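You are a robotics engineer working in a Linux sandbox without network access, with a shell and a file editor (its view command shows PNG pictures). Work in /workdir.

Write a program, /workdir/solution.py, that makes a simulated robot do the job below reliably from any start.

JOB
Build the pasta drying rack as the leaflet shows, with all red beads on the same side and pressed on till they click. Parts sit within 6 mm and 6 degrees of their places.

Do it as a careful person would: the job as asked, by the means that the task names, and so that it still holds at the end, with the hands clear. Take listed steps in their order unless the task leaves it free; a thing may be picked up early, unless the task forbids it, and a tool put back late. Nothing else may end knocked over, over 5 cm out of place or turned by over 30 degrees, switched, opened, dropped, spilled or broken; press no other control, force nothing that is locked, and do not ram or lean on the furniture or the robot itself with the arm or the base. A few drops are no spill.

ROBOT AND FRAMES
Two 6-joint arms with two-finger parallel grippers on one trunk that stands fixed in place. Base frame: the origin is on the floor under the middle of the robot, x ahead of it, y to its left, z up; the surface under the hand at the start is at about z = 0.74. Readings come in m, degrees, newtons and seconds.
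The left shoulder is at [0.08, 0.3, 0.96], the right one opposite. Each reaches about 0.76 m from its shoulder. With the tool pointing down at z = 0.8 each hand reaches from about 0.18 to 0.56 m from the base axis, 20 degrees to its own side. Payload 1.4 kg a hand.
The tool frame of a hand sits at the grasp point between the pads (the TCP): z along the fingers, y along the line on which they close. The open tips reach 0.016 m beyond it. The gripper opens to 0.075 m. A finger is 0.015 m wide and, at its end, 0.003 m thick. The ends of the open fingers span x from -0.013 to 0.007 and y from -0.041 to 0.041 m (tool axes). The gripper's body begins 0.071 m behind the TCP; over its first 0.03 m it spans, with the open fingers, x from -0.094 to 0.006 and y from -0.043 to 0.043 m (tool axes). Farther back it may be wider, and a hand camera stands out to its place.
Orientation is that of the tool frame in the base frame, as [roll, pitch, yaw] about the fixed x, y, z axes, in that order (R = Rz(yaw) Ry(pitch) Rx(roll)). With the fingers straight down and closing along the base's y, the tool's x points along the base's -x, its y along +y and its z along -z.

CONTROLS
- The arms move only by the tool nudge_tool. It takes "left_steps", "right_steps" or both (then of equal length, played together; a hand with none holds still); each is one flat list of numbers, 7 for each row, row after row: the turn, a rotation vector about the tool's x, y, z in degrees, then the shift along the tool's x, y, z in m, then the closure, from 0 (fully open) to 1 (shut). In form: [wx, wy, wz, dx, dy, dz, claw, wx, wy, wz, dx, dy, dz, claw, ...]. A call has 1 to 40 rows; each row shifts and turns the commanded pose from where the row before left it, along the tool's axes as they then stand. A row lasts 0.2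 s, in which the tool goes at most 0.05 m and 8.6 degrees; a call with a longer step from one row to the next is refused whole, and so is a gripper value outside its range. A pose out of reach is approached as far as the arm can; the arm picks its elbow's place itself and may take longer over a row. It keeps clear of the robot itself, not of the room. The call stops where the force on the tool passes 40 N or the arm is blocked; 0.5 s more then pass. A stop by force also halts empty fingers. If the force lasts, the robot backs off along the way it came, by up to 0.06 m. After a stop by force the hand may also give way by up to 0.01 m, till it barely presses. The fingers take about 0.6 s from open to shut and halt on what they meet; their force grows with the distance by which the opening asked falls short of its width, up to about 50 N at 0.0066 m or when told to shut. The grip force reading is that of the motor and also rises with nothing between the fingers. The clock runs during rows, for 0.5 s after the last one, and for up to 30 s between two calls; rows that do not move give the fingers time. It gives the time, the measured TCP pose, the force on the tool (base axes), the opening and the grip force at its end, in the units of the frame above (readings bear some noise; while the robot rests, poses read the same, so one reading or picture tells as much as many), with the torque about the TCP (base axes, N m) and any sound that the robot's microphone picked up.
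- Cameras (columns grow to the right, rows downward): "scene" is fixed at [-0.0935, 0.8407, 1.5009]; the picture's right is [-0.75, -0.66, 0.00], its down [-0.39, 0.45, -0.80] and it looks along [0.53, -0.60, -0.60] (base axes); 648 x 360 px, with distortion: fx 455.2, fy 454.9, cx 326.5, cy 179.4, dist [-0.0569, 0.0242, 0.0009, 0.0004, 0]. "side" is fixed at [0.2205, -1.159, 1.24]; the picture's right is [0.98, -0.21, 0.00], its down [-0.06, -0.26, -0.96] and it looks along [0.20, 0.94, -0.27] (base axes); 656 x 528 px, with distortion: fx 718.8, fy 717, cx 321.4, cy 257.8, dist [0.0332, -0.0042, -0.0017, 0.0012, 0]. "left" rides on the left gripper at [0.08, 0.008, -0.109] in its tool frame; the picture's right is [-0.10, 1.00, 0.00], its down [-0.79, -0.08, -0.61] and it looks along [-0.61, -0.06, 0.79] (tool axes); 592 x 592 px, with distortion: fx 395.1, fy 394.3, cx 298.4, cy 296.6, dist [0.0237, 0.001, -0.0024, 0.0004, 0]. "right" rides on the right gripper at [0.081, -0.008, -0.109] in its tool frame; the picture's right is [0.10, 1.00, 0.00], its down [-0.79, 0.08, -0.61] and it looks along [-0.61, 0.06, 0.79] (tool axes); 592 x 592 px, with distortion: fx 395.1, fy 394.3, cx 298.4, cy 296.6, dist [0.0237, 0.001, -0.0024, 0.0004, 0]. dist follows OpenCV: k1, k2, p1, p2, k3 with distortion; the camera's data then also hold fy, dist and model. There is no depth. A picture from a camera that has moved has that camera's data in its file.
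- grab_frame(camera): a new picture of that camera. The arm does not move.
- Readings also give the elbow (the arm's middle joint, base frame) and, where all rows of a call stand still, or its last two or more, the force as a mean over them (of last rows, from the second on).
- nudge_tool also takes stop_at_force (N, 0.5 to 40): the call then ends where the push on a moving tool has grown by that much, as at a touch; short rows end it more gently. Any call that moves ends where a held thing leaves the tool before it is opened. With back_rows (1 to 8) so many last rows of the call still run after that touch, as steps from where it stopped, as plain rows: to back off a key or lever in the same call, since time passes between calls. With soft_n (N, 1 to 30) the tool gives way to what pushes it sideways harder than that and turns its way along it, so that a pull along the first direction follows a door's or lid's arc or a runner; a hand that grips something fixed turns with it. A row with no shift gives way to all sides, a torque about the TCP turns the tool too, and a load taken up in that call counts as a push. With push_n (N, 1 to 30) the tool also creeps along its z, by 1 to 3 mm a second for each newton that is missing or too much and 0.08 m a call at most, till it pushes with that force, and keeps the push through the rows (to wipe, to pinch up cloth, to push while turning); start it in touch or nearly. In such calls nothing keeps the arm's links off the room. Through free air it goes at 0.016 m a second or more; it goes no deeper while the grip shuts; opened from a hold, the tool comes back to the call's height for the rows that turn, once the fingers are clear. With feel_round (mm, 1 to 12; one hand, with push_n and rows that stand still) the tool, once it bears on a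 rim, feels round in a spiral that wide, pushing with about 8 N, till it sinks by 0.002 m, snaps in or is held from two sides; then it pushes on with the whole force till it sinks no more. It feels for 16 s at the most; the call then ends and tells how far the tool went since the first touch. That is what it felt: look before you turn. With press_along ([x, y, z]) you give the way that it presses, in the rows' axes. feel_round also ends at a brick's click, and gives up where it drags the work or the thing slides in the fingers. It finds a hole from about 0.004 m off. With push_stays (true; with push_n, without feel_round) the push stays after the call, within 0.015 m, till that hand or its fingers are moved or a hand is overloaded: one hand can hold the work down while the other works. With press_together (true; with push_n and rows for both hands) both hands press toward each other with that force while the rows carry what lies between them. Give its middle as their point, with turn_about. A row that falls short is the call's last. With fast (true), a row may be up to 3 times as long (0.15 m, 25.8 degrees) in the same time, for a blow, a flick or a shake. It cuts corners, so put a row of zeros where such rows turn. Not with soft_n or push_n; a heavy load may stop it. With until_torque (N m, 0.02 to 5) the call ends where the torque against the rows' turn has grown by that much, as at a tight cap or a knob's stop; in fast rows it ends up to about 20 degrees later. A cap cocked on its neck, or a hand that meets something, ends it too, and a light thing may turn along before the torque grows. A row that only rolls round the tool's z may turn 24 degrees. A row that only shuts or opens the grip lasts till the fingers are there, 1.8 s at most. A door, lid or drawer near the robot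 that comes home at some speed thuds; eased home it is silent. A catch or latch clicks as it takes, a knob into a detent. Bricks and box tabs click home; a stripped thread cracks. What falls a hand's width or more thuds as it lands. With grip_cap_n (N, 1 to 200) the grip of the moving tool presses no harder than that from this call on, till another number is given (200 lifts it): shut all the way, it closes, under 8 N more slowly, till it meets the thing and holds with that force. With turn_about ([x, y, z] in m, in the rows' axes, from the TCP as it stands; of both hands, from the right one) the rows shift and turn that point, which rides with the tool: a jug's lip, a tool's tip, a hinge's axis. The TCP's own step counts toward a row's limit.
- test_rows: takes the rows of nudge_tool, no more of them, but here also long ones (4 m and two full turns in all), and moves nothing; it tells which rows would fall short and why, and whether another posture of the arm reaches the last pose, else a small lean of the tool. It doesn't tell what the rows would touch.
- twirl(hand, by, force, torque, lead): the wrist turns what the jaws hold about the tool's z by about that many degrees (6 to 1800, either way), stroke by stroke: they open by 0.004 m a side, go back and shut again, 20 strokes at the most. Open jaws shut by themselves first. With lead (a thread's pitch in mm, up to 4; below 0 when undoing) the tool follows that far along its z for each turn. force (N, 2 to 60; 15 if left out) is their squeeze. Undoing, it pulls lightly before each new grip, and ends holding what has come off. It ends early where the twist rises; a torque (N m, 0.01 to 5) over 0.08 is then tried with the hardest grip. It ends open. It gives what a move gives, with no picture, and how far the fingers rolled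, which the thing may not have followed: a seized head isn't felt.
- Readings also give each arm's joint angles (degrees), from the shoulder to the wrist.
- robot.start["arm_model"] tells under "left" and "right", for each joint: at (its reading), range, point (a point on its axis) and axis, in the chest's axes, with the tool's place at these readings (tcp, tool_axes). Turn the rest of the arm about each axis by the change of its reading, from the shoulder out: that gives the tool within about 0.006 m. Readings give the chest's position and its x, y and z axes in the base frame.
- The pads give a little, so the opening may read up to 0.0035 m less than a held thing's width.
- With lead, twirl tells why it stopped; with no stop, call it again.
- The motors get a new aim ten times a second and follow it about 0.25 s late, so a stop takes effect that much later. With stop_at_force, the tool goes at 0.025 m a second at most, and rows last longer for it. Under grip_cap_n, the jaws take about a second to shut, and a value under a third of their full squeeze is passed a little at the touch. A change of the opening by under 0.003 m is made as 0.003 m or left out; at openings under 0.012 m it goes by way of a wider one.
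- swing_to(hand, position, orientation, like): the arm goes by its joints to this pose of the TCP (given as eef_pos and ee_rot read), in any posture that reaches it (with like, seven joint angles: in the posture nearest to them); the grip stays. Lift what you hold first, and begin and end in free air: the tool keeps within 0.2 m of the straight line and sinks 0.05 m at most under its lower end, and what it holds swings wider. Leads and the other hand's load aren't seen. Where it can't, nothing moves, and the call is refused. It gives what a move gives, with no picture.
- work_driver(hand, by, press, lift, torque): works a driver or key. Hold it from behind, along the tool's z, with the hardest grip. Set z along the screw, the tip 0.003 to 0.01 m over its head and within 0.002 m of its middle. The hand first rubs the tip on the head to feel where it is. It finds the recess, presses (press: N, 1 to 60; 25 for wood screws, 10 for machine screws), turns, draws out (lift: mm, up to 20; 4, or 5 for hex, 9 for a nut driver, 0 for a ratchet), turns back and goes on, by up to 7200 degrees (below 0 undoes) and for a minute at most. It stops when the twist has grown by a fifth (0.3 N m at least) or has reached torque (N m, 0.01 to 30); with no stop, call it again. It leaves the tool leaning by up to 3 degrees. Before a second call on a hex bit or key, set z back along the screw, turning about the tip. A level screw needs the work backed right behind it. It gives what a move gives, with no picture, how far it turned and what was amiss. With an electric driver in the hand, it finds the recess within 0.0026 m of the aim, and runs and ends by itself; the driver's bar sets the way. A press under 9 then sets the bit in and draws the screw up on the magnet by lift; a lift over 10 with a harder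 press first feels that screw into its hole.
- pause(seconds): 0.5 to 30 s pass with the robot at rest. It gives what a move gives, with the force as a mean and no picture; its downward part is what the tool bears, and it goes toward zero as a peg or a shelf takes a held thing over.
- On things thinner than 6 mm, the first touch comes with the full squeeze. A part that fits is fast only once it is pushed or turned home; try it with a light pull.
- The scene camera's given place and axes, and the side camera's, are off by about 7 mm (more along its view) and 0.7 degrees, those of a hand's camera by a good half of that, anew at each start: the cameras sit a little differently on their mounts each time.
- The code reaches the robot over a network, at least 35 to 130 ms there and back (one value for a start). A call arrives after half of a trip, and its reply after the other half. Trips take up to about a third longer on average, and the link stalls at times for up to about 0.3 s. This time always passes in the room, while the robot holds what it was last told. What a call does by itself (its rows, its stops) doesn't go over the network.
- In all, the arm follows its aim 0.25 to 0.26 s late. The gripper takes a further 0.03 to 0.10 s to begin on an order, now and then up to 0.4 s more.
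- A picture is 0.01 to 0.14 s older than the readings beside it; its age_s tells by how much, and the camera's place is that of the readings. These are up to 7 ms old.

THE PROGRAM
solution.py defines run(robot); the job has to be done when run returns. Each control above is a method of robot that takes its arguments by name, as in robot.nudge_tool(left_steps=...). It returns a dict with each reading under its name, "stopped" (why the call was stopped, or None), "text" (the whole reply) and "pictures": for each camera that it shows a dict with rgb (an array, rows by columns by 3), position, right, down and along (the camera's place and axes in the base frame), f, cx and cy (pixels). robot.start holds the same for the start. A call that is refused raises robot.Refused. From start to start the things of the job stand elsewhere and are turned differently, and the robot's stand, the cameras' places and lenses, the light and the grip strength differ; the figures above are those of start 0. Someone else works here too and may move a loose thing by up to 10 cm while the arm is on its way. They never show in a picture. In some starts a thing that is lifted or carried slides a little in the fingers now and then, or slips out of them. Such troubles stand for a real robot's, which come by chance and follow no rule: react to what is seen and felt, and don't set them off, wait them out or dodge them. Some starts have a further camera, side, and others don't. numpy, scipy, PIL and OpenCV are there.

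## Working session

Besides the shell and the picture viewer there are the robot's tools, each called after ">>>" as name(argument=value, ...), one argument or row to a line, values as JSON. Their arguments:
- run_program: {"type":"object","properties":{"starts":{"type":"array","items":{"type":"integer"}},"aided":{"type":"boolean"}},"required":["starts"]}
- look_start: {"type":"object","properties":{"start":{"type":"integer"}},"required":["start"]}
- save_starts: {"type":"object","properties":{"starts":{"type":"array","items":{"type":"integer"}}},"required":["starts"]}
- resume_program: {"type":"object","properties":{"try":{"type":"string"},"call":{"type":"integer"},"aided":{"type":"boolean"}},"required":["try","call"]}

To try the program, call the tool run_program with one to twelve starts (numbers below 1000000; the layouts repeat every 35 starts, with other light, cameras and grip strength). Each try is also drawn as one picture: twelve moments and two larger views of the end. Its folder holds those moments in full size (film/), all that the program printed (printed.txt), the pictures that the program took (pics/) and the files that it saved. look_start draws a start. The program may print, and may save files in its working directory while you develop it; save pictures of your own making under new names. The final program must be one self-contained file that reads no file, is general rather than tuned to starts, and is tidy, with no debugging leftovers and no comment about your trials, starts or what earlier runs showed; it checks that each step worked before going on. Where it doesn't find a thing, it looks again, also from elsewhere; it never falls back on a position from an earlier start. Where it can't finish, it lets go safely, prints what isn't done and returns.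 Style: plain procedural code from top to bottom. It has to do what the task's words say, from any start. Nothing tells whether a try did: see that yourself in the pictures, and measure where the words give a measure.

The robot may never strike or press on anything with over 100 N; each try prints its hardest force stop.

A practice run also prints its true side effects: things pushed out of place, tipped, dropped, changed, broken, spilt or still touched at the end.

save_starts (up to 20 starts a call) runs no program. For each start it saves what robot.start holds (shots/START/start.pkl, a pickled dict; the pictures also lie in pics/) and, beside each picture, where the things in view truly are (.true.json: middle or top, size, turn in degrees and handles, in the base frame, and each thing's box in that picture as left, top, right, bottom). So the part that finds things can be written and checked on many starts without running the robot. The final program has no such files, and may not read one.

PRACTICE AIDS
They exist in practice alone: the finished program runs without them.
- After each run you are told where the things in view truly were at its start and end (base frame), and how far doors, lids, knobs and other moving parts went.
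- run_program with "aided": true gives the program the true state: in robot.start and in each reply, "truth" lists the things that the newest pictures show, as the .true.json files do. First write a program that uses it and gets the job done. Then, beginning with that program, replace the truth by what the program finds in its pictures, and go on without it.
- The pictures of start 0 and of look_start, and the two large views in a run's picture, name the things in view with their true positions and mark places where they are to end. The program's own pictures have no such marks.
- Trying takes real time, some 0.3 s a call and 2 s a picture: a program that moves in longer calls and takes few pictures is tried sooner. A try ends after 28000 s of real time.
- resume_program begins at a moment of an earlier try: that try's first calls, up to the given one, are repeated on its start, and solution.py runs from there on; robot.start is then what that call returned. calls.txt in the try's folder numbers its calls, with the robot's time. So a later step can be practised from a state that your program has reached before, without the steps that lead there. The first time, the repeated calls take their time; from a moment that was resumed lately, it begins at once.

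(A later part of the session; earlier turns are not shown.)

```bash
cd /workdir && cat src/g_*.py src/h_*.py src/i_*.py
```

```text
# ---------------------------------------------------------------- moving against the joints' friction

KICK = np.array([2.4, 2.0, 1.7, 1.35, 1.5, 1.45])           # pulse that just moves a joint, in lags
KICK_GAIN = np.array([0.25, 0.55, 0.42, 0.35, 0.33, 0.36])  # step for each degree of pulse beyond that
KICK_NOISE = np.array([0.12, 0.3, 0.15, 0.1, 0.07, 0.05])
LARGEST_KICK = 0.7


def friction(hand, q):
    """The command that leaves the joints free of strain at q, and by how much they trail a moving one."""
    own, load = torques(hand, q)
    lag = np.array([0.33, 0.33, 0.3, 0.75, 0.8, 0.7]) + np.array([0.108] * 3 + [0.2] * 3) * abs(own + load)
    return q - load / STIFFNESS - [0, 0.12, 0.12, 0, 0, 0] + arms[hand]['trim'], lag


def send(commands, fast=False):
    """Plays lists of commanded joint angles, one list for each hand that is to move."""
    for first in range(0, max(map(len, commands.values())), 40):
        steps = {}
        for hand, path in commands.items():
            arm, rows = arms[hand], []
            for q in path[first:first + 40]:
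                step = twist_of(inverse(arm['command']) @ tool_at(hand, q, True))
                step /= max(1, max(length(step[:3]) / 0.049, length(step[3:]) / 0.148) / (3 if fast else 1))
                turn, move = (step[3:] / DEG).round(2), step[:3].round(4)
                arm['command'] = arm['command'] @ from_twist(np.r_[move, turn * DEG])
                rows += turn.tolist() + move.tolist() + [float(arm['closure'])]
            steps[hand + '_steps'] = rows
        take_readings(state['robot'].nudge_tool(fast=fast, **steps), fast)
        state.setdefault('heard', []).append(state['reply']['text'])
        if state['reply']['stopped']:
            reason = state['reply']['stopped']
            for hand in commands:
                reset_command(hand)
            raise Failed('the arm was stopped: ' + reason)


def reset_command(hand):
    """Sets the commanded pose to the present one."""
    reply = state['reply']
    arms[hand]['command'] = read_pose(reply, hand)
    try:
        take_readings(state['robot'].swing_to(hand=hand, position=list(reply[hand + '_eef_pos']),
                                              orientation=list(reply[hand + '_ee_rot'])))
    except state['robot'].Refused:
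        pass


def glide(hand, path):
    """Follows a list of true joint angles, with each command ahead by the joint's lag."""
    commands, last, lead = [], arms[hand]['q'], np.zeros(6)
    for q in path:
        q = q - joint_errors(hand, q - joint_errors(hand, q))
        lead = np.clip(lead + (q - last) / 0.1, -1, 1)
        rest, lag = friction(hand, q)
        commands.append(rest + lead * lag)
        last = q
    send({hand: commands + commands[-1:] * 2})


def in_steps(hand, corners, metres=0.035, degrees=5.0):
    """Joint angles along straight lines between the corners, in steps that begin and end gently."""
    path = []
    for a, b in zip(corners, corners[1:]):
        reach = abs(b - a) @ [0.5, 0.45, 0.35, 0.2, 0.15, 0.05] * DEG
        count = int(max(reach / metres, length(b - a) / degrees)) + 2
        even = np.arange(1, count + 1) / count
        path += [a + (b - a) * share for share in even - np.sin(2 * np.pi * even) / 20]
    return path


def straight(hand, start, goal, metres):
    """Joint angles along a straight line of the tool, and their least room to the limits."""
    step = twist_of(inverse(start) @ goal)
    count = int(max(length(step[:3]), length(step[3:]) * 0.25) / metres) + 1
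    found = [joints_for(hand, start @ from_twist(step * (i + 1) / count)) for i in range(count)]
    return [q for q, _ in found], min(room for _, room in found)


def slide(hand, goal, metres=0.01):
    """Moves the tool on a straight line, by so much in each row."""
    path, room = straight(hand, where(hand), goal, metres)
    if room < 0.5:
        raise NoWay('a place is out of reach')
    glide(hand, path)


def best_joint_steps(effect, miss):
    """The joint steps that leave the least miss, allowing for how unsure each joint's step is."""
    noise, best = length(effect.T), (np.inf, None)
    for used in itertools.product((False, True), repeat=6):
        used, steps = np.array(used), np.zeros(6)
        if used.any():
            part = effect[:, used]
            steps[used] = np.linalg.solve(part.T @ part + np.diag((0.05 * noise[used]) ** 2 + 0.05), part.T @ miss)
            unsure = np.hypot(KICK_NOISE, np.minimum(0.3 * abs(steps), 0.15)) * noise * used
            rest = abs(effect @ steps - miss)
            cost = np.sum(rest ** 2 + 100 * (rest - 0.7).clip(0) ** 2) + np.sum(unsure ** 2)
            if cost < best[0]:
                best = cost, steps
    return best[1]


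def kick(hand, steps):
    """Moves joints by small steps: a short pulse for the finest, a held command for the others."""
    arm = arms[hand]
    before = arm['q']
    rest, lag = friction(hand, before)
    pulsed = (steps != 0) & (abs(steps) < LARGEST_KICK)
    way = (steps > 0).astype(int), np.arange(6)
    held = np.where(pulsed, rest, rest + steps + np.sign(steps) * lag)
    peak = np.where(pulsed, rest + np.sign(steps) * (KICK * lag + arm['extra'][way]) + steps / KICK_GAIN, held)
    send({hand: [held, peak, held]}, fast=True)
    state.setdefault('kicks', []).append((hand, before, steps, peak - rest, lag, arm['trim'], arm['q'] - before))
    short = (steps - (arm['q'] - before)) * (steps != 0)
    arm['trim'] = np.clip(arm['trim'] + short * np.where(pulsed, 0.1 / KICK_GAIN, 0.4), -lag, lag)
    arm['extra'][way] = np.clip(arm['extra'][way] + 0.25 * short * np.sign(steps) * pulsed / KICK_GAIN, -0.5 * lag, 0.8 * lag)


def settle(hand, goal, tolerance, point=np.eye(4), tries=12, blend=np.eye(6)):
    """Brings a frame fixed on the tool to a goal, within a tolerance on the blended miss in that frame's axes."""
    weights = blend / tolerance[:, None]
    for left in range(tries, -1, -1):
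        chain = links(hand, true_joints(hand))
        back = inverse(chain[6] @ point)
        miss = weights @ twist_of(back @ goal)
        if abs(miss).max() < 1 or not left:
            return abs(miss).max() < 1
        kick(hand, best_joint_steps(weights @ adjoint(back) @ screws(chain) * DEG, miss))


def set_fingers(hand, width):
    """Opens or shuts the fingers to a width, with the arm at rest."""
    arms[hand]['closure'] = float(np.clip(1 - width / 0.075, 0, 1))
    send({hand: [friction(hand, arms[hand]['q'])[0]] * 5})


# ---------------------------------------------------------------- finding ways and viewpoints

LEVERS = np.array([0.55, 0.55, 0.45, 0.3, 0.25, 0.15]) * DEG
PARK = {'left': np.array([50, -25, 110, 70, 0, 0.0]), 'right': np.array([-50, -25, 110, 70, 0, 0.0])}


def find_way(hand, start, goal, room_at, margin):
    """Corners of a way in joint space that keeps a margin, less near its ends. None if there is none."""
    ends = [(q, room_at(q) - 0.002) for q in (start, goal)]

    def free_until(a, b):
        total, gone = length((b - a) * LEVERS) + 1e-9, 0.0
        while True:
            q = a + (b - a) * min(1, gone / total)
            spare = room_at(q) - min([margin] + [room + 0.2 * length((q - end) * LEVERS) for end, room in ends])
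            if spare < 0 or gone >= total:
                return 1.0 if spare >= 0 else max(0, gone - 0.03) / total
            gone += max(0.008, spare * 0.8)

    random, trees, way = state['random'], [[[start]], [[goal]]], [start, goal]
    for attempt in range(500 if free_until(start, goal) < 1 else 0):
        aim, size = start if random.random() < 0.5 else goal, random.choice([6, 15, 30])
        if random.random() < 0.5:
            aim = joints_for(hand, shift(*(random.normal(size=3) + [-0.5, 0, 0.3]) * size * 0.004) @ tool_at(hand, aim))[0]
        else:
            aim = aim + random.normal(size=6) * size
        aim, reached = aim.clip(LIMITS[0] + [50, 20, 20, 5, 5, 5], LIMITS[1] - [50, 20, 15, 5, 5, 5]), []
        for tree in trees[::1 if attempt % 2 else -1]:
            branch = min(tree, key=lambda nodes: length((nodes[-1] - aim) * LEVERS))
            share = free_until(branch[-1], aim)
            aim = branch[-1] + (aim - branch[-1]) * share
            tree.append(branch + [aim])
            reached.append(share)
        way = trees[0][-1] + trees[1][-1][-2::-1] if reached[1] == 1 else None
        if way:
            break
    for _ in range(40 if way and len(way) > 2 else 0):
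        i, j = sorted(random.choice(len(way) - 1, 2, replace=False)) if len(way) > 2 else (0, 0)
        a, b = (way[k] + (way[k + 1] - way[k]) * random.choice([0, random.random(), 1]) for k in (i, j))
        if j > i and free_until(a, b) == 1:
            way = way[:i + 1] + [a, b] + way[j + 1:]
            way = [q for k, q in enumerate(way) if k == 0 or length(q - way[k - 1]) > 0.01]
    return way


def travel(hand, goal, margin=0.03):
    """Takes the arm to these true joint angles through free air."""
    tool, around = tool_balls(hand), obstacles(hand)
    arms[hand]['trim'] = np.zeros(6)
    for room in (margin, margin * 0.6, margin * 0.3):
        way = find_way(hand, true_joints(hand), goal, lambda q: clearance(arm_balls(hand, q, tool), around), room)
        if way:
            return glide(hand, in_steps(hand, way))
    raise NoWay('there is no free way for the %s arm' % hand)


# ---------------------------------------------------------------- finding things by their colours
# A pattern is a list of groups of points (mm) that should have a colour, or should not. Its first
# point is the one that is put on pixels of that colour.

COLOURS = {'table': (0, 0, 0.05, 0.07), 'dark': (0.35, -0.22, 0.15, 0.15), 'light': (0.03, -0.19, 0.12, 0.1),
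           'red': (0.8, 0.07, 0.27, 0.16), 'pale': (-0.08, 0.19, 0.1, 0.11)}   # against the table's, and deviations
LEAN = rot_y(29.5)


def grid(xs, ys, zs):
    return list(itertools.product(xs, ys, zs))


def ring(half_x, half_y, z):
    return (grid(np.linspace(-0.8, 0.8, 5) * half_x, (-half_y, half_y), [z])
            + grid((-half_x, half_x), np.linspace(-0.8, 0.8, 4) * half_y, [z]))


BEAD_PLACES = (27, -27, 81, -81, 135, -135)
PATTERNS = {
    'foot': [('dark', True, [(0, 0, 18)] + ring(127, 67, 18)), ('dark', True, grid((-60, -20, 20, 60), (-35, 0, 35), [18])),
             ('dark', False, ring(155, 92, 12))],
    'cradle': [('light', True, grid((0, -55, 55), (20, -20, 60, -60, 100, -100), [23])),
               ('dark', True, grid((-80, -30, 30, 80), (-80, -40, 0, 40, 80), [16])),
               ('light', True, grid([-127], [y + side for y in HOLES for side in (-7, 7)], [27]) + grid([112], HOLES, [23])),
               ('dark', False, ring(115, 140, 10))],
    'holder': [('dark', True, grid((32, -32), [0], range(50, 200, 20))),
               ('dark', True, grid((32, -32), (-110, -80, -40, 40, 80, 110), [215])),
               ('light', True, ring(52, 50, 12) + grid((32, -32), (-20, 20), [24])), ('dark', False, ring(80, 80, 0))],
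    'strip': [('red', True, grid(BEAD_PLACES, [0], [17])), ('red', False, grid(range(-162, 163, 54), (-10, 10), [10]))],
    'tray': [('pale', True, [(0, 0, 10)] + ring(66, 43, 10)), ('table', True, ring(95, 72, 10))],
    'leaflet': [('pale', True, apply(LEAN, grid([0], (0, -200, -140, -70, 70, 140, 200), (8, 292))
                                     + grid([0], (-202, 202), (50, 100, 150, 200, 250)))),
                ('pale', False, apply(LEAN, grid([0], (-180, -90, 0, 90, 180), (-15, 315))
                                      + grid([0], (-225, 225), (150, 200, 250))))]}


def colour_maps(picture):
    """For each colour: how well each pixel agrees with it, or -1 where it is hidden."""
    logs = np.log(cv2.blur(picture['rgb'], (3, 3)).astype(np.float32) + 10)
    chroma, table = logs[..., ::2] - logs[..., 1:2], np.array([0.15, -0.23])
    some = chroma[::4, ::4].reshape(-1, 2)
    for width in (0.06, 0.04, 0.03, 0.02):
        weight = np.exp(-(length(some - table) / width) ** 2 / 2) + 1e-9
        table = np.clip(weight @ some / weight.sum(), [0.07, -0.33], [0.25, -0.15])
    lens, camera = picture['lens'], where(picture['camera'])
    x, y = np.meshgrid(*(np.arange(4, size, 8.0) for size in lens['size']))
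    rays = np.stack([(x - lens['cx']) / lens['f'], (y - lens['cy']) / lens['fy'], 1 + 0 * x], -1).reshape(-1, 3) @ camera[:3, :3].T
    ends = camera[:3, 3] + rays * ((TABLE + 0.06 - camera[2, 3]) / np.minimum(rays[:, 2:], -0.2))
    mask = hidden(ends, camera[:3, 3], *robot_screens()).reshape(x.shape)
    mask = cv2.resize(mask.astype(np.uint8), lens['size'], interpolation=cv2.INTER_NEAREST)
    mask[[0, -1]] = mask[:, [0, -1]] = 1
    return {name: np.where(mask, -1, np.exp(-length((chroma - table - colour[:2]) / colour[2:]) ** 4 / 4)).astype(np.float32)
            for name, colour in COLOURS.items()}


def best_match(picture, pattern):
    """The score and the pose on the table at which a pattern agrees best with a picture."""
    if 'colours' not in picture:
        picture['colours'] = colour_maps(picture)
    back, lens, random = inverse(where(picture['camera'])), picture['lens'], state['random']
    anchor = np.array(pattern[0][2][0]) * MM

    def values(tries, colour, points):
        cos, sin = np.cos(tries[:, 2:] * DEG), np.sin(tries[:, 2:] * DEG)
        x, y, z = (np.array(points) * MM - anchor).T
        places = np.stack([tries[:, :1] + cos * x - sin * y, tries[:, 1:2] + sin * x + cos * y, TABLE + anchor[2] + z + 0 * cos], -1)
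        pixels = (project(lens, apply(back, places)) + 0.5).astype(int).clip(0, np.array(lens['size']) - 1)
        return picture['colours'][colour][pixels[..., 1], pixels[..., 0]]

    def scores(tries, stride):
        out = 1
        for colour, wanted, points in pattern:
            value = values(tries, colour, points[::stride if len(points) > 8 else 1])
            out = out * np.where(value < 0, 0.3 if wanted else 0.7, value if wanted else 1 - value).mean(1)
        return out

    tries = np.array(grid(np.arange(0.05, 1.0, 0.005), np.arange(-0.8, 0.85, 0.005), [0]))
    tries = tries[values(tries, pattern[0][0], pattern[0][2][:1])[:, 0] > 0.5]
    known = hidden(tries + [0, 0, TABLE + anchor[2]], inverse(back)[:3, 3], screens_of(things()))
    tries = random.permutation(tries[~known])[:1200]
    if not len(tries):
        return 0, np.eye(4)
    tries = (tries[:, None] + np.arange(0, 360, 12)[:, None] * [0, 0, 1]).reshape(-1, 3)
    tries[:, 2] += random.uniform(-6, 6, len(tries))
    score = scores(tries, 3)
    for keep, step in ((150, 8), (60, 5), (30, 3), (10, 1.5)):
        tries = np.repeat(tries[np.argsort(-score)[:keep]], 2400 // keep, 0)
        tries[1:] += random.normal(size=(len(tries) - 1, 3)) * step * [MM, MM, 0.6]
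        score = scores(tries, 1)
    return score.max(), on_table(*tries[score.argmax()]) @ shift(-anchor[0], -anchor[1], 0)


RODS, BEADS = (['%s %d' % (kind, i) for i in range(6)] for kind in ('rod', 'bead'))
UPRIGHTS = ['upright 0', 'upright 1']


def put_found(kind, T):
    """Sets a thing on the table with all that lies in it. Tells the names of those with edges to fit."""
    shape = {'foot': FOOT, 'cradle': CRADLE, 'holder': HOLDER, 'strip': STRIP, 'tray': TRAY, 'leaflet': None}[kind]
    put(kind if shape else 'stand', None, T, spread([60, 60, 1 if kind == 'cradle' else 0.3], [0.05, 0.05, 10]), shape)
    set_play(kind if shape else 'stand', spread([3, 3, 0], [0, 0, 1.5]))
    if kind == 'cradle':
        for name, y in zip(RODS, HOLES):
            put(name, kind, shift(-127 * MM, y * MM, 23 * MM), spread([2, 0.6, 1], [0, 0.15, 0.25]), ROD)
    if kind == 'holder':
        for name, x in zip(UPRIGHTS, (-32, 32)):
            put(name, kind, shift(x * MM, 0, 12 * MM), spread([1, 1, 0.5], [2, 2, 2]), UPRIGHT)
    if kind == 'strip':
        for name, x in zip(BEADS, sorted(BEAD_PLACES)):
            put(name, kind, shift(x * MM, 0, 17 * MM), spread([2, 0.7, 0.4], [0, 0.5, 2]), BEAD)
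    if kind == 'leaflet':
        put(kind, 'stand', LEAN, spread(2, 1), LEAFLET)
    return [name for name in things() if kind in (name, frames[name]['parent']) and name != 'strip']


def fitted():
    return [name for name in things() if name not in ('strip', 'tray')]


def in_view(picture, names):
    """How many edge points of these things a picture should show."""
    set_posture(picture['posture'])
    back, (robot, balls) = inverse(where(picture['camera'])), robot_screens()
    rest = robot + screens_of(name for name in things() if name not in names)
    return sum(len(points) for points, _ in visible_edges(picture, {name: back @ where(name) for name in names}, rest, balls).values())


def stands_free(name):
    """Whether a thing keeps out of the other things."""
    own = [other for other in things() if name in (other, frames[other]['parent'])]
    balls = moved_balls(where(name), shape_balls(frames[name]['shape'][:1]))
    return clearance(balls, obstacles('left', own, False)) > -0.008


def find(kind, pictures):
    """Looks for a thing in pictures, and tells whether its edges in them bear the find out."""
    before, guesses = snapshot(), []
    for picture in pictures:
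        set_posture(picture['posture'])
        guesses.append(best_match(picture, PATTERNS[kind]) + (picture,))
    best = 0.55, before
    for score, T, first in sorted(guesses, key=lambda guess: -guess[0])[:4]:
        if score < 0.3 or best[0] > 0.72:
            break
        restore(before)
        names, shares = put_found(kind, T), {}
        others = sorted(((in_view(picture, names), i) for i, picture in enumerate(pictures) if picture is not first), reverse=True)
        for i, picture in enumerate([first] + [pictures[i] for count, i in others[:4] if count > 40]):
            set_posture(picture['posture'])
            seen = observe(hues(picture) if kind == 'tray' else picture, names, 0.5, 100 if i else 6)
            shares.update({(i, name): share for name, share in seen.items()})
            if overall(shares) < 0.45:
                break
        merit = overall(shares) * min(1, score / 0.5) ** 0.3
        if merit > best[0] and stands_free(kind):
            best = merit, snapshot()
    restore(best[1])
    set_posture({hand: (arm['q'], arm['slack'], arm['width']) for hand, arm in before[1].items()})
    return best[1] is not before
```

```bash
cd /workdir && cat src/j_*.py src/k_*.py src/l_*.py src/m_*.py src/n_*.py
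```

```text
# ---------------------------------------------------------------- looking

KINDS = ('foot', 'cradle', 'leaflet', 'holder', 'strip', 'tray')
LOOKOUTS = {'right': [[7, -22, 103, 79, 17, 23], [-24, -5, 102, 43, 39, -85], [8, 1, 90, 69, 39, -96],
                      [-10, -25, 108, 72, 33, 5], [11, -1, 98, 69, 49, 67], [-15, -5, 100, 70, 15, -60]],
            'left': [[21, -25, 110, 77, -32, 31], [-24, -24, 103, 70, 8, -57], [-12, -18, 103, 73, 14, -55],
                     [22, -14, 102, 70, -13, 63], [29, -4, 111, 68, -57, -95], [24, -4, 90, 73, 2, 60]]}


def follow(picture, names, watched):
    """Takes in a picture. A watched thing that fits badly is sought farther off. Tells which ones are seen."""
    def share_of(name, shares):
        return overall({part: shares[part] for part in family(name) if part in shares})

    for name in watched:
        loosen(name, 0.05)
    before = snapshot()
    best = observe(picture, names), snapshot()
    loosened = []
    for name in watched:
        for times in (1, 4):
            old = share_of(name, best[0])
            if old < 0.66 and any(part in best[0] for part in family(name)):
                restore(before)
                for entry in loosened + [(name, times)]:
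                    loosen(*entry)
                shares = observe(picture, names)
                if share_of(name, shares) > max(0.5, old + 0.13 + 0.02 * times):
                    best, loosened = (shares, snapshot()), loosened + [(name, times)]
    restore(best[1])
    return [name for name in watched if share_of(name, best[0]) >= 0.45]


def look(camera, watched=()):
    picture = take_picture(camera)
    seen = follow(picture, fitted(), [name for name in watched if name != 'tray'])
    return seen + follow(hues(picture), ['tray'], ['tray']) if 'tray' in watched else seen


def leave_start(hand):
    """Takes a hand out from among the things, the way that leaves it the most room."""
    start, around, balls = where(hand), obstacles(hand, other=False), hand_balls(0.075)

    def merit(goal):
        path, room = straight(hand, start, goal, 0.01)
        return np.mean([min(0.04, clearance(arm_balls(hand, q, balls), around)) for q in path]) - (room < 3)

    ways = unit(state['random'].normal(size=(150, 3)) + [-0.7, 0, 0.3])
    slide(hand, max((shift(*way * 0.07) @ start for way in sorted(ways, key=lambda way: way[0])), key=merit))


def survey():
    """Finds all things from postures high above the table, and with them the errors of arms and cameras."""
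    pictures = [take_picture(camera, state['robot'].start) for camera in state['lenses'] if camera not in HANDS]
    for hand, wanted in (('right', KINDS[:4]), ('left', KINDS), ('right', KINDS)):
        if hand == 'left':
            leave_start(hand)
        elif wanted == KINDS and all(kind in frames for kind in KINDS):
            break
        arms[hand]['closure'] = 1.0
        for count, q in enumerate(LOOKOUTS[hand], 1):
            travel(hand, np.array(q, float), 0.04)
            pictures.append(take_picture(hand))
            if hand == 'left':
                observe(pictures[-1], fitted())
            for kind in KINDS if count >= 3 else ():
                if kind not in frames:
                    find(kind, pictures)
            if count >= 3 and all(kind in frames for kind in wanted):
                break
        travel(hand, PARK[hand], 0.04)
    missing = [kind for kind in KINDS if kind not in frames]
    if missing:
        raise Failed('not found: ' + ', '.join(missing))


def view_rows(hand, q, names):
    """What a look from these joint angles would tell, as rows of measurements of deviation 1."""
    now, lens = arms[hand]['q'], state['lenses'][hand]
    arms[hand]['q'] = q - joint_errors(hand, q)
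    picture, (robot, balls) = {'camera': hand + ' camera', 'lens': lens}, robot_screens()
    links_to = {name: relative(name, hand + ' camera') for name in names}
    edges = visible_edges(picture, {name: T for name, (T, _) in links_to.items()},
                          robot + screens_of(name for name in things() if name not in names), balls)
    arms[hand]['q'] = now
    rows = [np.zeros((1, len(state['cov'])))]
    for name, (points, directions) in edges.items():
        _, normals, slopes = edge_pixels(lens, links_to[name][0], points, directions)
        slopes = np.einsum('na,nam->nm', normals, slopes) / (0.6 * max(1, len(points) / 20) ** 0.5)
        rows.append(np.linalg.qr(slopes, 'r') @ links_to[name][1])
    return np.vstack(rows)


def doubt_left(H, rows):
    shared = H @ state['cov'] @ rows.T
    return np.trace(H @ state['cov'] @ H.T - shared @ np.linalg.solve(rows @ state['cov'] @ rows.T + np.eye(len(rows)), shared.T))


def take_view(hand, name, other, point, tolerance, keep_clear=()):
    """Takes a hand's camera to where it tells best how a frame on one thing lies to another thing.
    The other hand must stay free to go through the poses in keep_clear."""
    random, second, names = state['random'], OTHER[hand], [name, other]
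    target, around, tool = (where(name) @ point)[:3, 3], obstacles(hand), tool_balls(hand)
    around['arm'] = np.vstack([around['arm']] + [arm_balls(second, joints_for(second, T)[0], tool_balls(second))[::-2]
                                                 for T in keep_clear])
    views, now = [], true_joints(hand)
    for _ in range(4000):
        way = unit(random.normal(size=3) + unit(target - SHOULDER[hand][:3, 3]) + [0, 0, -0.5])
        side = unit(np.cross(way, random.normal(size=3)))
        eye = pose(np.c_[np.cross(side, way), side, way], target - way * random.uniform(0.15, 0.35))
        q, room = joints_for(hand, eye @ rot_y(17) @ rot_x(random.uniform(-15, 15)) @ shift(-0.08, 0, 0.109))
        if room > 5 and len(views) < 50 and clearance(arm_balls(hand, q, tool), around) > 0.035:
            views.append(q)
    views += [now] * int(clearance(arm_balls(hand, now, tool), around) > 0.025)
    saved = snapshot()
    loosen(name, 1)
    loosen(frames[other]['parent'] or other, 1)
    for arm in arms.values():
        passing = np.arange(6, 12) + arm['place'].start
        state['cov'][passing, passing] += PASSING ** 2
    H = adjoint(inverse(point)) @ relative(name, other)[1] / tolerance[:, None]
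    known = view_rows(second, true_joints(second), names)
    costs = [doubt_left(H, np.vstack([known, view_rows(hand, q, names)])) * (1 + length((q - now) * LEVERS)) for q in views]
    restore(saved)
    for index in np.argsort(costs)[:3]:
        try:
            return None if views[index] is now else travel(hand, views[index])
        except NoWay:
            pass
    raise Failed('the %s camera has no view of the %s' % (hand, name))


# ---------------------------------------------------------------- taking and leaving things

BACK = shift(0, 0, -0.06)
WEIGHTS = {'upright': ((0, 0, 0.16), 1.3), 'tray': ((0, 0, 0), 0.8), 'rod': ((0.11, 0, 0), 0.22), 'bead': ((0, 0, 0), 0)}


def ease(hand, poses, width, around):
    """How well an arm can take these tool poses: 1 stands for 10 degrees from limits and 8 mm from things."""
    found = [joints_for(hand, T) for T in poses]
    marks = [room / 10 for _, room in found]
    if min(marks) > 0:
        balls = hand_balls(width)
        marks += [clearance(arm_balls(hand, q, balls), around) / 0.008 for q, _ in found]
    return -math.log(np.exp(-3 * np.array(marks).clip(-50, 3)).mean()) / 3 if min(marks) > 0.3 else min(marks)


def approach(hand, name, grip, opening, tolerance):
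    """Brings the open fingers round a thing; grip is the tool's pose in the thing's frame."""
    arms[hand]['closure'] = 1 - opening / 0.075
    travel(hand, joints_for(hand, where(name) @ grip @ BACK)[0])
    look(hand, [name])
    slide(hand, where(name) @ grip @ shift(0, 0, -0.028))
    look(hand, [name])
    settle(hand, where(name) @ grip @ shift(0, 0, -0.028), tolerance * 2)
    slide(hand, where(name) @ grip, 0.006)
    settle(hand, where(name) @ grip, tolerance)
    look(hand, [name])
    settle(hand, where(name) @ grip, tolerance)


def bear(hand, name):
    """Lets the arm allow for the weight of what it holds, or for none."""
    middle, weight = WEIGHTS[name.split()[0]] if name else ((0, 0, 0), 0)
    arms[hand]['load'] = apply(frames[name]['pose'] if name else np.eye(4), middle), np.array([0, 0, -weight])
    arms[hand]['trim'] = np.zeros(6)


def clasp(hand, name, grip, width, flat):
    """Shuts the fingers on a thing, which then rides on the hand."""
    before = inverse(where(name)) @ where(hand)
    set_fingers(hand, 0)
    log('  width', arms[hand]['width'], twist_of(inverse(grip) @ before) / spread(1, 1), twist_of(inverse(grip) @ inverse(where(name)) @ where(hand)) / spread(1, 1))
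    if not width - 0.005 < arms[hand]['width'] < width + 0.003:
        raise Failed('the fingers missed the ' + name)
    set_play(name, spread([0.7, 1, 0.7], [1.5, 1, 1.5]), grip)
    loosen(name, 1)
    attach(name, hand)
    insist(name, hand, np.eye(4), spread([50, 0.2, 50], [0.2 if flat else 50, 50, 0.2 if flat else 50]), grip)
    set_play(name, spread([2, 0.3, 2], [0.7, 3, 0.7]), grip)
    bear(hand, name)


def let_go(hand, name, parent, opening):
    attach(name, parent)
    bear(hand, None)
    set_fingers(hand, opening)


def base_way(hand, T):
    """How a frame moves, in its own axes, for each degree of the arm's base joint."""
    return (adjoint(inverse(T)) @ screws(links(hand, true_joints(hand))))[:3, 0] * DEG


def enter(hand, name, point, mouth, degrees, watch):
    """Puts a frame on the held thing into the opening at mouth(), whose x axis leads in. Small moves of several
    joints are too rough for that, so it lines up with the way of the base joint and then turns only that."""
    for attempt in range(6):
        way = base_way(hand, mouth())
        slant, blend = way / way[0], np.eye(6)
        blend[1:3, 0] = -slant[1:]
        before = shift(*(-3 * slant - 0.4 * slant * [0, 1, 1]) * MM)
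        for looks in range(6):
            watch()
            log('  align', (blend @ twist_of(inverse(mouth() @ before) @ where(name) @ point) / spread(1, 1)).round(1))
            aim = mouth() @ before, spread([1.8, 0.5, 0.5], [8, degrees, degrees]), frames[name]['pose'] @ point
            if settle(hand, aim[0], aim[1] * 1.3, aim[2], 0, blend):
                break
            settle(hand, *aim, 5, blend)
        gap = -(inverse(mouth()) @ where(name) @ point)[0, 3]
        rest, lag = friction(hand, arms[hand]['q'])
        turn = np.eye(6)[0] * np.sign(way[0]) * ((gap + 4 * MM) / abs(way[0]) + lag[0] + BACKLASH[0] * (1 + np.sign(way[0]) * arms[hand]['slack'][0] / BACKLASH[0]))
        send({hand: [rest + turn * share for share in (0.5, 0.7, 0.85, 1, 1)]})
        log('  pushed', slant, (twist_of(inverse(mouth()) @ where(name) @ point) / spread(1, 1)).round(1))
        loosen(name, 0.3)
        watch()
        miss = twist_of(inverse(mouth()) @ where(name) @ point)
        log('  seen', (miss / spread(1, 1)).round(1))
        if miss[0] > 1.8 * MM and length(miss[1:3]) < 1.5 * MM:
            return
        slide(hand, mouth() @ shift(-8 * MM, 0, 0) @ inverse(frames[name]['pose'] @ point), 0.004)
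    raise Failed('the %s does not go in' % name)


# ---------------------------------------------------------------- the uprights

def socket(side):
    return shift(side * SOCKET * MM, 0, PLATE_TOP * MM)


def plan_upright(name, side):
    """The hand, the grip on the crossbar and the way round in the socket that suit best."""
    plans = []
    for hand in HANDS:
        around = obstacles(hand, other=False)
        for turn, back, pitch, flip in itertools.product((90, -90), (0, 0.015, 0.03, 0.045), range(10, 81, 10), (0, 180)):
            grip = shift(0, 0, 0.217) @ rot_z(turn) @ shift(-back, 0, 0) @ rot_y(180 - pitch)
            ends = where(name), where('foot') @ socket(side) @ rot_z(flip)
            poses = [T @ move for T in ends for move in (grip, grip @ BACK, shift(0, 0, 0.06) @ grip)]
            plans.append((ease(hand, poses, 0.04, around) - back * 15, hand, grip, flip))
    return max(plans, key=lambda plan: plan[0])


def fit_upright(name, side):
    merit, hand, grip, flip = plan_upright(name, side)
    log('plan', merit, hand, twist_of(grip), flip)
    eye, seat = OTHER[hand], socket(side) @ rot_z(flip)
    approach(hand, name, grip, 0.04, spread([2, 0.8, 2], [1, 3, 1]))
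    clasp(hand, name, grip, 0.016, True)
    slide(hand, where(name) @ shift(0, 0, 0.05) @ inverse(frames[name]['pose']))
    look(hand, [name])
    checkpoint('lifted')

    def tool_for(height):
        return where('foot') @ seat @ shift(0, 0, height * MM) @ inverse(frames[name]['pose'])

    travel(hand, joints_for(hand, tool_for(60))[0])
    take_view(eye, name, 'foot', np.eye(4), spread([1, 1, 3], 2), [tool_for(0) @ BACK])
    look(eye, [name, 'foot'])
    look(hand, [name])
    slide(hand, tool_for(45), 0.005)
    checkpoint('above')
    for height in (42, 37, 32, 26):
        ok = settle(hand, where('foot') @ seat @ shift(0, 0, height * MM), spread([0.6, 0.6, 1.5], 1), frames[name]['pose'])
        look(eye, [name, 'foot'])
        log(height, ok, twist_of(inverse(where('foot') @ seat) @ where(name)) / spread(1, 1), doubt(name, 'foot') / spread(1, 1))
    for height in (12, 0, -6):
        slide(hand, tool_for(height), 0.004)
        look(eye, [name, 'foot'])
        log(height, twist_of(inverse(where('foot') @ seat) @ where(name)) / spread(1, 1), state['reply'][hand + '_ft_force'])
    let_go(hand, name, 'foot', 0.04)
    set_play(name, spread(0.5, [1, 1, 1.5]))
    loosen(name, 1)
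    slide(hand, where(hand) @ BACK)
    look(eye, [name, 'foot'])
    look(hand, [name, 'foot'])
    insist(name, 'foot', seat, spread(0.3, 0.5))
    set_play(name, spread(0.1, 0.3))
    log('end', twist_of(inverse(where('foot') @ seat) @ where(name)) / spread(1, 1))


# ---------------------------------------------------------------- the tray

TRAY_PLACE = shift(0, 0, PLATE_TOP * MM)


def tray_grips():
    """Grips on the tray's walls, each with how much its weight twists it between the pads."""
    for wall, (across, half) in zip((0, 90, 180, 270), ((54.5, 78), (77.5, 55)) * 2):
        for along, turn, pitch in itertools.product((0, -20, 20, -38, 38), (0, 180), range(-30, 61, 15)):
            tips = rot_z(wall) @ shift(along * MM, across * MM, (7.5 + 0.08 * abs(pitch)) * MM) @ rot_z(turn)
            yield tips @ rot_y(180 - pitch) @ shift(0, 0, -0.015), abs(along) / 100 + across / 200


def tray_way(out, height):
    """The tray's pose so many mm toward the robot from its place, and above it."""
    return where('foot') @ TRAY_PLACE @ shift(0, math.copysign(out * MM, -where('foot')[0, 1]), height * MM)


def plan_tray():
    plans = []
    for hand in HANDS:
        around = obstacles(hand, ['tray'], False)
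        around['into'][0, 2, 3] += 0.015
        for (grip, twist), flip in itertools.product(tray_grips(), (0, 180)):
            poses = [where('tray') @ move for move in (grip, grip @ BACK, shift(0, 0, 0.05) @ grip)]
            poses += [tray_way(out, height) @ rot_z(flip) @ grip for out, height in ((0, 5), (0, 45), (50, 45), (90, 45), (150, 45))]
            plans.append((ease(hand, poses, 0.02, around) - twist, hand, grip, flip))
    return max(plans, key=lambda plan: plan[0])


def place_tray():
    merit, hand, grip, flip = plan_tray()
    log('plan', merit, hand, twist_of(grip), flip)
    eye, seat = OTHER[hand], TRAY_PLACE @ rot_z(flip)
    approach(hand, 'tray', grip, 0.02, spread([3, 2, 2], [1.5, 3, 1.5]))
    clasp(hand, 'tray', grip, 0.002, True)
    slide(hand, shift(0, 0, 0.05) @ where(hand))
    look(hand, ['tray'])

    def tool_for(height):
        return where('foot') @ seat @ shift(0, 0, height * MM) @ inverse(frames['tray']['pose'])

    travel(hand, joints_for(hand, tray_way(150, 45) @ rot_z(flip) @ inverse(frames['tray']['pose']))[0])
    look(hand, ['tray', 'foot'])
    slide(hand, tool_for(45), 0.007)
    take_view(eye, 'tray', 'foot', np.eye(4), spread(1, 1), [tool_for(0) @ BACK])
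    for height in (40, 10, 2, -2):
        look(eye, ['tray', 'foot'])
        look(hand, ['tray', 'foot'])
        log(height, twist_of(inverse(where('foot') @ seat) @ where('tray')) / spread(1, 1), doubt('tray', 'foot') / spread(1, 1))
        slide(hand, tool_for(height), 0.005)
        if height > 0:
            settle(hand, where('foot') @ seat @ shift(0, 0, height * MM), spread([1.2, 1.2, 2], 1.2), frames['tray']['pose'])
    let_go(hand, 'tray', 'foot', 0.015)
    set_play('tray', spread([3, 3, 0], [0, 0, 1.5]))
    loosen('tray', 1)
    insist('tray', 'foot', seat, spread([50, 50, 0.3], [0.2, 0.2, 50]))
    slide(hand, shift(0, 0, 0.04) @ where(hand))
    look(eye, ['tray', 'foot'])
    look(hand, ['tray', 'foot'])
    log('end', twist_of(inverse(where('foot') @ seat) @ where('tray')) / spread(1, 1))


# ---------------------------------------------------------------- the rods

TIP = shift(ROD_TIP * MM, 0, 0)
HOME = 2 * (SOCKET + BAR_HALF) + 14       # how far the tip lies beyond the first crossbar's outer face in the end


def hole(upright, index):
    """The mouth of a hole on a crossbar's right face, in the upright's frame, with x leading in. Hole 0 is farthest."""
    leftward = where(upright)[1, 0] > 0
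    return rot_z(0 if leftward else 180) @ shift(-BAR_HALF * MM, HOLES[index] * MM, HOLE_HEIGHT * MM)


def bars():
    """The right upright and the left one."""
    return sorted(UPRIGHTS, key=lambda name: where(name)[1, 3])


def line_of(index):
    """The frame at the first hole's mouth whose x axis leads through the second hole."""
    first, second = (where(name) @ hole(name, index) for name in bars())
    x = unit(second[:3, 3] - first[:3, 3])
    y = unit(np.cross(first[:3, 2], x))
    return pose(np.c_[x, y, np.cross(x, y)], first[:3, 3])


def plan_rod(name, index):
    """The grip on the rod's head, and the hand's spin about the rod at the rack."""
    around, line, plans = obstacles('right', other=False), line_of(index), []
    for pitch in range(20, 51, 5):
        grip = shift(-0.003, 0, 0.003) @ rot_y(180 - pitch)
        taking = ease('right', [where(name) @ move for move in (grip, grip @ BACK, shift(0, 0, 0.05) @ grip)], 0.034, around)
        for spin in range(-90, 1, 10):
            poses = [line @ shift((depth - ROD_TIP) * MM, 0, 0) @ rot_x(spin) @ grip for depth in (-30, 100, HOME - 10)]
            plans.append((min(taking + 0.8, ease('right', poses, 0.03, around)), pitch, grip, spin, taking))
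    return max(plans, key=lambda plan: plan[0])


def tip_miss(name, upright, index):
    return twist_of(inverse(where(upright) @ hole(upright, index)) @ where(name) @ TIP)[:3]


def insert_rod(name, index):
    merit, pitch, grip, spin, _ = plan_rod(name, index)
    log('plan', merit, pitch, spin)
    first, second = bars()
    approach('right', name, grip, 0.034, spread([1.2, 1, 1.2], [1.5, 2, 1]))
    clasp('right', name, grip, 0.023, False)
    insist(name, 'right', np.eye(4) @ inverse(grip) @ TIP, spread([50, 1, 50], 50), TIP)
    slide('right', shift(0, 0, 0.05) @ where('right'))
    look('right', [name])

    def tip_at(depth):
        return line_of(index) @ shift(depth * MM, 0, 0) @ rot_x(spin)

    def tool_for(depth):
        return tip_at(depth) @ inverse(frames[name]['pose'] @ TIP)

    def watch():
        for hand in HANDS:
            look(hand, [name, 'foot'])

    def report(tag):
        log(tag, twist_of(inverse(tip_at(0)) @ where(name) @ TIP) / spread(1, 1), doubt(name, first if tag[0] == 'a' else second, TIP) / spread(1, 1))

    travel('right', joints_for('right', tool_for(-40))[0])
    arms['left']['closure'] = 1.0
    take_view('left', name, first, TIP, spread([2, 0.5, 0.5], 1), [tool_for(d) for d in (0, 120)])
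    watch()
    report('a0')
    slide('right', tool_for(-6), 0.005)
    checkpoint('before hole')
    enter('right', name, TIP, lambda: tip_at(0), 1.2, watch)
    report('a in')
    checkpoint('in hole')
    for depth in (15, 110, 202):
        slide('right', tool_for(depth), 0.006)
        report('b slide')
        if depth > 150:
            take_view('left', name, second, TIP, spread([2, 0.5, 0.5], 1), [tool_for(HOME)])
        watch()
        report('b look')
        if length((inverse(tip_at(depth)) @ where(name) @ TIP)[:3, 3]) > 0.012:
            raise Failed('stuck')
    checkpoint('before second')
    enter('right', name, TIP, lambda: tip_at(210), 0.4, watch)
    slide('right', tool_for(HOME - 8), 0.004)
    watch()
    report('b look')
    let_go('right', name, first, 0.034)
    slide('right', where('right') @ BACK)
    set_play(name, spread([5, 0.3, 0.3], [0, 0.2, 0.2]))
    watch()
    report('b end')
```

```bash
cd /workdir && cat dev.py dry.py devtools.py o.sh t2.py sub.py; ls runs | tail -5; ls start0/pics
```

```text
"""Development harness: logs, checkpoints."""
import os,sys,time,pickle,traceback,shutil
os.environ['OMP_NUM_THREADS']='1'
from devtools import *
cv2.setNumThreads(1)
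class Wrap:
    def __init__(s,robot,n): s.r=robot;s.n=n;s.start=robot.start;s.Refused=robot.Refused;s.truth=robot.start.get('truth');s.rows=[]
    def __getattr__(s,k):
        f=getattr(s.r,k)
        def call(**a):
            s.n+=1;r=f(**a)
            if r.get('truth'): s.truth=r['truth']
            s.rows.append((s.n,k,{x:y for x,y in r.items() if x not in('pictures','truth','arm_model')},{h:arms[h]['command'].copy() for h in HANDS}))
            t=[l for l in r['text'].split('\n') if not l.startswith(('time','left_','right_','chest','left joints','right joints')) and l.strip() and k!='grab_frame']
            if t: log('   >>',' | '.join(t)[:300])
            return r
        return call
OUT=None
def log(*a):
    if OUT: print(state['robot'].n if 'robot' in state else '',*a,file=OUT,flush=True)
    else: print(*a)
core.log=log
def belief():
    return snapshot(),{k:v for k,v in state.items() if k not in('robot','reply','cov','heard')}
def checkpoint(tag=''):
    n=state['robot'].n;pickle.dump(belief(),open('ck_%d.pkl'%n,'wb'));log('CK',tag,'t=%.0f'%state['reply']['time'],'cpu=%.0f'%time.process_time())
core.checkpoint=checkpoint
def load_belief(f):
    b,st=pickle.load(open(f,'rb'));state.update(st);restore(b)
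_take=core.take_picture;_follow=core.follow
def take(camera,reply=None):
    p=_take(camera,reply)
    if OUT:
        os.makedirs('looks',exist_ok=True);n=state['robot'].n
        pickle.dump((belief(),camera,cv2.imencode('.png',p['rgb'])[1],state['robot'].truth),open('looks/%d.pkl'%n,'wb'))
    return p
core.take_picture=take
def follow_(picture,names,watched):
    b={n:frames[n]['pose'] for n in watched};c0=where(picture['camera']);B={n:inverse(c0)@where(n) for n in watched}
    seen=_follow(picture,names,watched)
    if watched and OUT:
        sh=fit(picture,[m for n in watched for m in family(n) if m in names],1)[0];sh={n:(overall(x),sum(c for _,c in x.values())) for n in watched for x in [{m:sh[m] for m in family(n) if m in sh}]}
        log('  look',picture['camera'][:5],' '.join('%s:%.2f/%d d%.1f/%.1f'%(n.replace(' ',''),*sh.get(n,(0,0)),length((inverse(b[n])@frames[n]['pose'])[:3,3])/MM,length(twist_of(inverse(b[n])@frames[n]['pose'])[3:])/DEG) for n in watched))
    return seen
core.follow=follow_
def load_look(run,n):
    (b,st),camera,png,truth=pickle.load(open('/workdir/runs/%s/looks/%d.pkl'%(run,n),'rb'));state.update(st);restore(b)
    p=_take(camera,{'pictures':{camera:{'rgb':cv2.imdecode(png,1)}}});p['truth']=truth;return p
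def sync():
    for h in HANDS:
        T=arms[h]['command'];take_readings(state['robot'].swing_to(hand=h,position=T[:3,3].tolist(),orientation=Rotation.from_matrix(T[:3,:3]).as_euler('xyz',degrees=True).tolist()))
def harness(robot,job,resume=None):
    global OUT
    OUT=open('out.txt','w');n=int(resume.split('_')[-1][:-4]) if resume else 0
    w=Wrap(robot,n)
    if resume: load_belief('/workdir/runs/'+resume);state.update(robot=w,reply=robot.start);sync()
    else: begin(w)
    try: job()
    except Failed as e: log('FAILED',e,[f.name for f in traceback.extract_tb(e.__traceback__)][2:])
    except Exception: log(traceback.format_exc())
    checkpoint('end');pickle.dump(w.rows,open('rows.pkl','wb'))
def truth_now(camera='scene'):
    return state['robot'].grab_frame(camera=camera).get('truth')
"""Runs the steps without a robot, to test the planning."""
from dev import *
def at(hand,q): arms[hand]['q']=q-joint_errors(hand,q-joint_errors(hand,q))
core.glide=lambda hand,path:at(hand,path[-1])
core.shiver=lambda hand,path,*a,**k:at(hand,path[-1])
def settle_(hand,goal,tol,point=np.eye(4),tries=0): at(hand,joints_for(hand,goal@inverse(point))[0]);return True
core.settle=settle_
W={'upright':.016,'tray':.003,'rod':.023,'bead':.023,'foot':.039}
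def fingers(hand,w):
    if w==0:
        d={n:min(length(apply(where(n),p)-where(hand)[:3,3]) for p in {'upright':[(0,0,.215)],'tray':[(0,.05,0),(0,-.05,0),(.07,0,0),(-.07,0,0)],'foot':[(.105,0,.04),(-.105,0,.04)]}.get(n.split()[0],[(0,0,0)])) for n in things() if n.split()[0] in W}
        w=W[min(d,key=d.get).split()[0]]
    arms[hand]['width']=w;arms[hand]['closure']=1-w/.075
core.set_fingers=fingers
core.look=lambda camera,watched=():list(things())
core.checkpoint=lambda *a:None
core.log=lambda *a:None
_travel=core.travel
def travel_(hand,*a):
    if not any(carrier(n)==hand for n in things()): arms[hand]['width']=(1-arms[hand]['closure'])*.075
    _travel(hand,*a)
core.travel=travel_
def dry_layouts(which=None):
    for s in layouts():
        if which and s not in which: continue
        F=where('foot')[:3,3];a=-40 if s==30 else 0
        put('stand',None,on_table(F[0],F[1],a)@shift(.2 if abs(heading(where('foot'))%180-90)<30 else .22,0,0),spread(1,1));put('leaflet','stand',LEAN,spread(1,1),LEAFLET)
        for h in HANDS: arms[h]['q']=PARK[h].copy();arms[h]['width']=0;arms[h]['closure']=1
        state['cov']*=.05;state['reply']={'left_ft_force':0,'right_ft_force':0}
        yield s
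import core,cv2,numpy as np,pickle
from core import *
np.set_printoptions(precision=2,suppress=True,linewidth=200)
def overlay(picture,names=None,s=2,robot=False,gain=1):
    im=cv2.resize(picture['rgb'][:,:,::-1],None,fx=s,fy=s,interpolation=cv2.INTER_CUBIC)
    if gain!=1: im=(255*(im/255.)**(1/gain)).astype(np.uint8)
    names=things() if names is None else names
    C=inverse(where(picture['camera']));rb,balls=robot_screens()
    poses={n:C@where(n) for n in names}
    E=visible_edges(picture,poses,rb+screens_of(n for n in things() if n not in names),balls) if names else {}
    def dots(uv,col):
        for u in uv: cv2.circle(im,(int((u[0]+.5)*s*16-8),int((u[1]+.5)*s*16-8)),9,col,-1,cv2.LINE_AA,4)
    for n in E: dots(project(picture['lens'],apply(poses[n],E[n][0])),(0,255,0))
    if robot:
        for T,part in rb:
            X=apply(C@T,edge_points([part],C@T,picture['lens'])[0]);dots(project(picture['lens'],X[X[:,2]>.01]),(255,255,0))
    return im
def sheet(ims,cols,out='tmp/m.png',scale=1):
    from mont import mont
    mont(ims,cols,out,True,scale)
def put_truth(truth,sig=1):
    n={}
    for t in truth:
        k=t['name'];i=n[k]=n.get(k,-1)+1;x,y,z=t['centre'];d=spread([2*sig,2*sig,.5],[.2,.2,sig])
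        if 'foot' in k: put('foot',None,on_table(x,y,t['yaw']),d,FOOT)
        if 'tray' in k: put('tray',None,on_table(x,y,t['yaw']),d,TRAY)
        if 'upright' in k: put('upright %d'%i,None,on_table(x,y,t['yaw'],.012),spread([2*sig,2*sig,.5],2),UPRIGHT)
        if 'rod' in k: put('rod %d'%i,None,on_table(x,y,t['yaw']+90,.023)@shift(-.12,0,0),d,ROD)
        if 'bead' in k: put('bead %d'%i,None,on_table(x,y,(t['yaw']+90)%180-180,.017),d,BEAD)
def load_start(s):
    import json,glob
    class R: start=pickle.load(open(f'/workdir/shots/{s}/start.pkl','rb'))
    begin(R);return R.start,json.load(open(glob.glob(f'/workdir/shots/{s}/pics/*scene.true.json')[0]))['things']

SURVEYS={7:'016',10:'016',0:'017',1:'017',4:'017',13:'017',15:'017',19:'017',27:'017',30:'017',44:'017',53:'017'}
def load_survey(s):
    S,P,E=pickle.load(open(f'/workdir/runs/{SURVEYS[s]}_start{s}/log.pkl','rb'))
    class R: start=S
    begin(R)
    for p in P: p['tones']=np.sqrt(p['rgb'].astype(np.float32)+10)*10
    return S,P,E

def load_close():
    L=pickle.load(open('/workdir/runs/005_start1/log.pkl','rb'))
    S=dict(L[0]['r']);S['pictures']={}
    S['pictures']={'right':L[0]['pic']}
    S2=dict(L[16]['r']);S2['pictures']={'left':L[16]['pic']}
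    class R: start=S
    begin(R)
    pic=L[16]['pic'];u,_,v=np.linalg.svd(np.column_stack([pic['right'],pic['down'],pic['along']]))
    state['lenses']['left']=state['lenses']['right']
    put('left camera','left',inverse(read_pose(S2,'left'))@pose(u@v,pic['position']),spread(3,.4))
    P=[]
    for x in L[:27]:
        P.append({'camera':x['cam']+' camera','lens':state['lenses'][x['cam']],'rgb':x['pic']['rgb'],'tones':np.sqrt(x['pic']['rgb'].astype(np.float32)+10)*10,
          'posture':{h:(read_joints(x['r'],h),np.zeros(6),x['r'][h+'_width']) for h in HANDS}})
    return L[27]['truth'],P
def crop(picture,name,s=4,pad=12,gain=1,names=None,box=None,dots=True):
    T=inverse(where(picture['camera']))@where(name)
    X=edge_points(frames[name]['shape'],T,picture['lens'])[0]
    if box is not None: X=np.array(box)*MM
    uv=project(picture['lens'],apply(T,X));a=np.maximum(uv.min(0)-pad,0).astype(int);b=np.minimum(uv.max(0)+pad,picture['lens']['size']).astype(int)
    im=overlay(picture,names if dots else [],s,gain=gain)[a[1]*s:b[1]*s,a[0]*s:b[0]*s]
    return im[::-1,::-1].copy() if picture['camera'][0] in 'lr' else im

def versus(truth):
    out={}
    for t in truth:
        k=[w for w in('foot','tray','upright','rod','bead') if w in t['name']][0]
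        off={'foot':(0,0,.026),'tray':(0,0,.009),'upright':(0,0,.115),'rod':(.12,0,0),'bead':(0,0,0)}[k]
        c=[apply(where(n),off)-t['centre'] for n in things() if n.startswith(k)]
        if c: out.setdefault(k,[]).append(min(c,key=length)*1000)
    return ' '.join('%s(%s)'%(k[:4],','.join('%.0f'%x for x in max(v,key=length))) for k,v in out.items())

def put_layout(E,sd=1):
    T={k:[t for t in E if k in t['name']] for k in('foot','upright','rod','bead','tray')}
    mid=lambda k:np.mean([t['centre'] for t in T[k]],0)[:2]
    put_found('foot',on_table(*mid('foot'),T['foot'][0]['yaw']));put_found('holder',on_table(*mid('upright'),T['upright'][0]['yaw']))
    if T['tray']: put_found('tray',on_table(*mid('tray'),T['tray'][0]['yaw']))
    put_found('cradle',on_table(*mid('rod'),T['rod'][0]['yaw']+90)@shift(.007,0,0))
    b=np.array([t['centre'] for t in T['bead']]);d=b[b[:,1].argmin()]-b[b[:,1].argmax()];put_found('strip',on_table(*mid('bead'),math.atan2(d[1],d[0])/DEG))
    for k in('foot','holder','cradle','strip','tray'):
        if k in frames: pl=frames[k]['place'];state['cov'][pl,pl]=np.diag(spread([sd,sd,.3],[.03,.03,.4*sd])**2)
def layouts():
    import os,json,glob
    seen=set()
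    for s in sorted(int(x) for x in os.listdir('/workdir/shots')):
        if not os.path.exists(f'/workdir/shots/{s}/start.pkl') or s%35 in seen: continue
        th={(t['name'],tuple(t['centre'])):t for f in glob.glob(f'/workdir/shots/{s}/pics/*.true.json') for t in json.load(open(f))['things']}
        if len(th)<15: print('few',s,len(th));continue
        seen.add(s%35);load_start(s);put_layout(list(th.values()));yield s
#!/bin/bash
# o.sh [run] : shows the log of a run
d=${1:-$(ls -d runs/* | tail -1 | cut -d/ -f2)}; sed -e 's/  */ /g' -e 's/\[ /[/g' runs/$d/out.txt | cut -c1-${W:-140}
from devtools import *
import sys
R=pickle.load(open(f'/workdir/runs/{sys.argv[1]}/rows.pkl','rb'));h=sys.argv[2];a,b=int(sys.argv[3]),int(sys.argv[4])
load_start(0);last=0
for n,k,r,c in R:
    if k=='grab_frame': continue
    q=read_joints(r,h)
    if a<=n<=b and k!='grab_frame': print(n,'q',q.round(1),'dq',(q-last),'cmd-q',joints_for(h,c[h],True)[0]-q)
    last=q
def sub(f,*pairs):
    f='/workdir/'+f;s=open(f).read()
    for a,b in pairs:
        assert a in s,(f,a)
        s=s.replace(a,b)
    open(f,'w').write(s)
def between(f,a,b,new):
    f='/workdir/'+f;s=open(f).read();i=s.index(a);j=s.index(b,i+1) if b else len(s);open(f,'w').write(s[:i]+new+s[j:])
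020_start26
021_start26
022_start26
023_start26
024_start26
000_left.json
000_left.png
000_right.json
000_right.png
000_scene.json
000_scene.png
000_side.json
000_side.png
```

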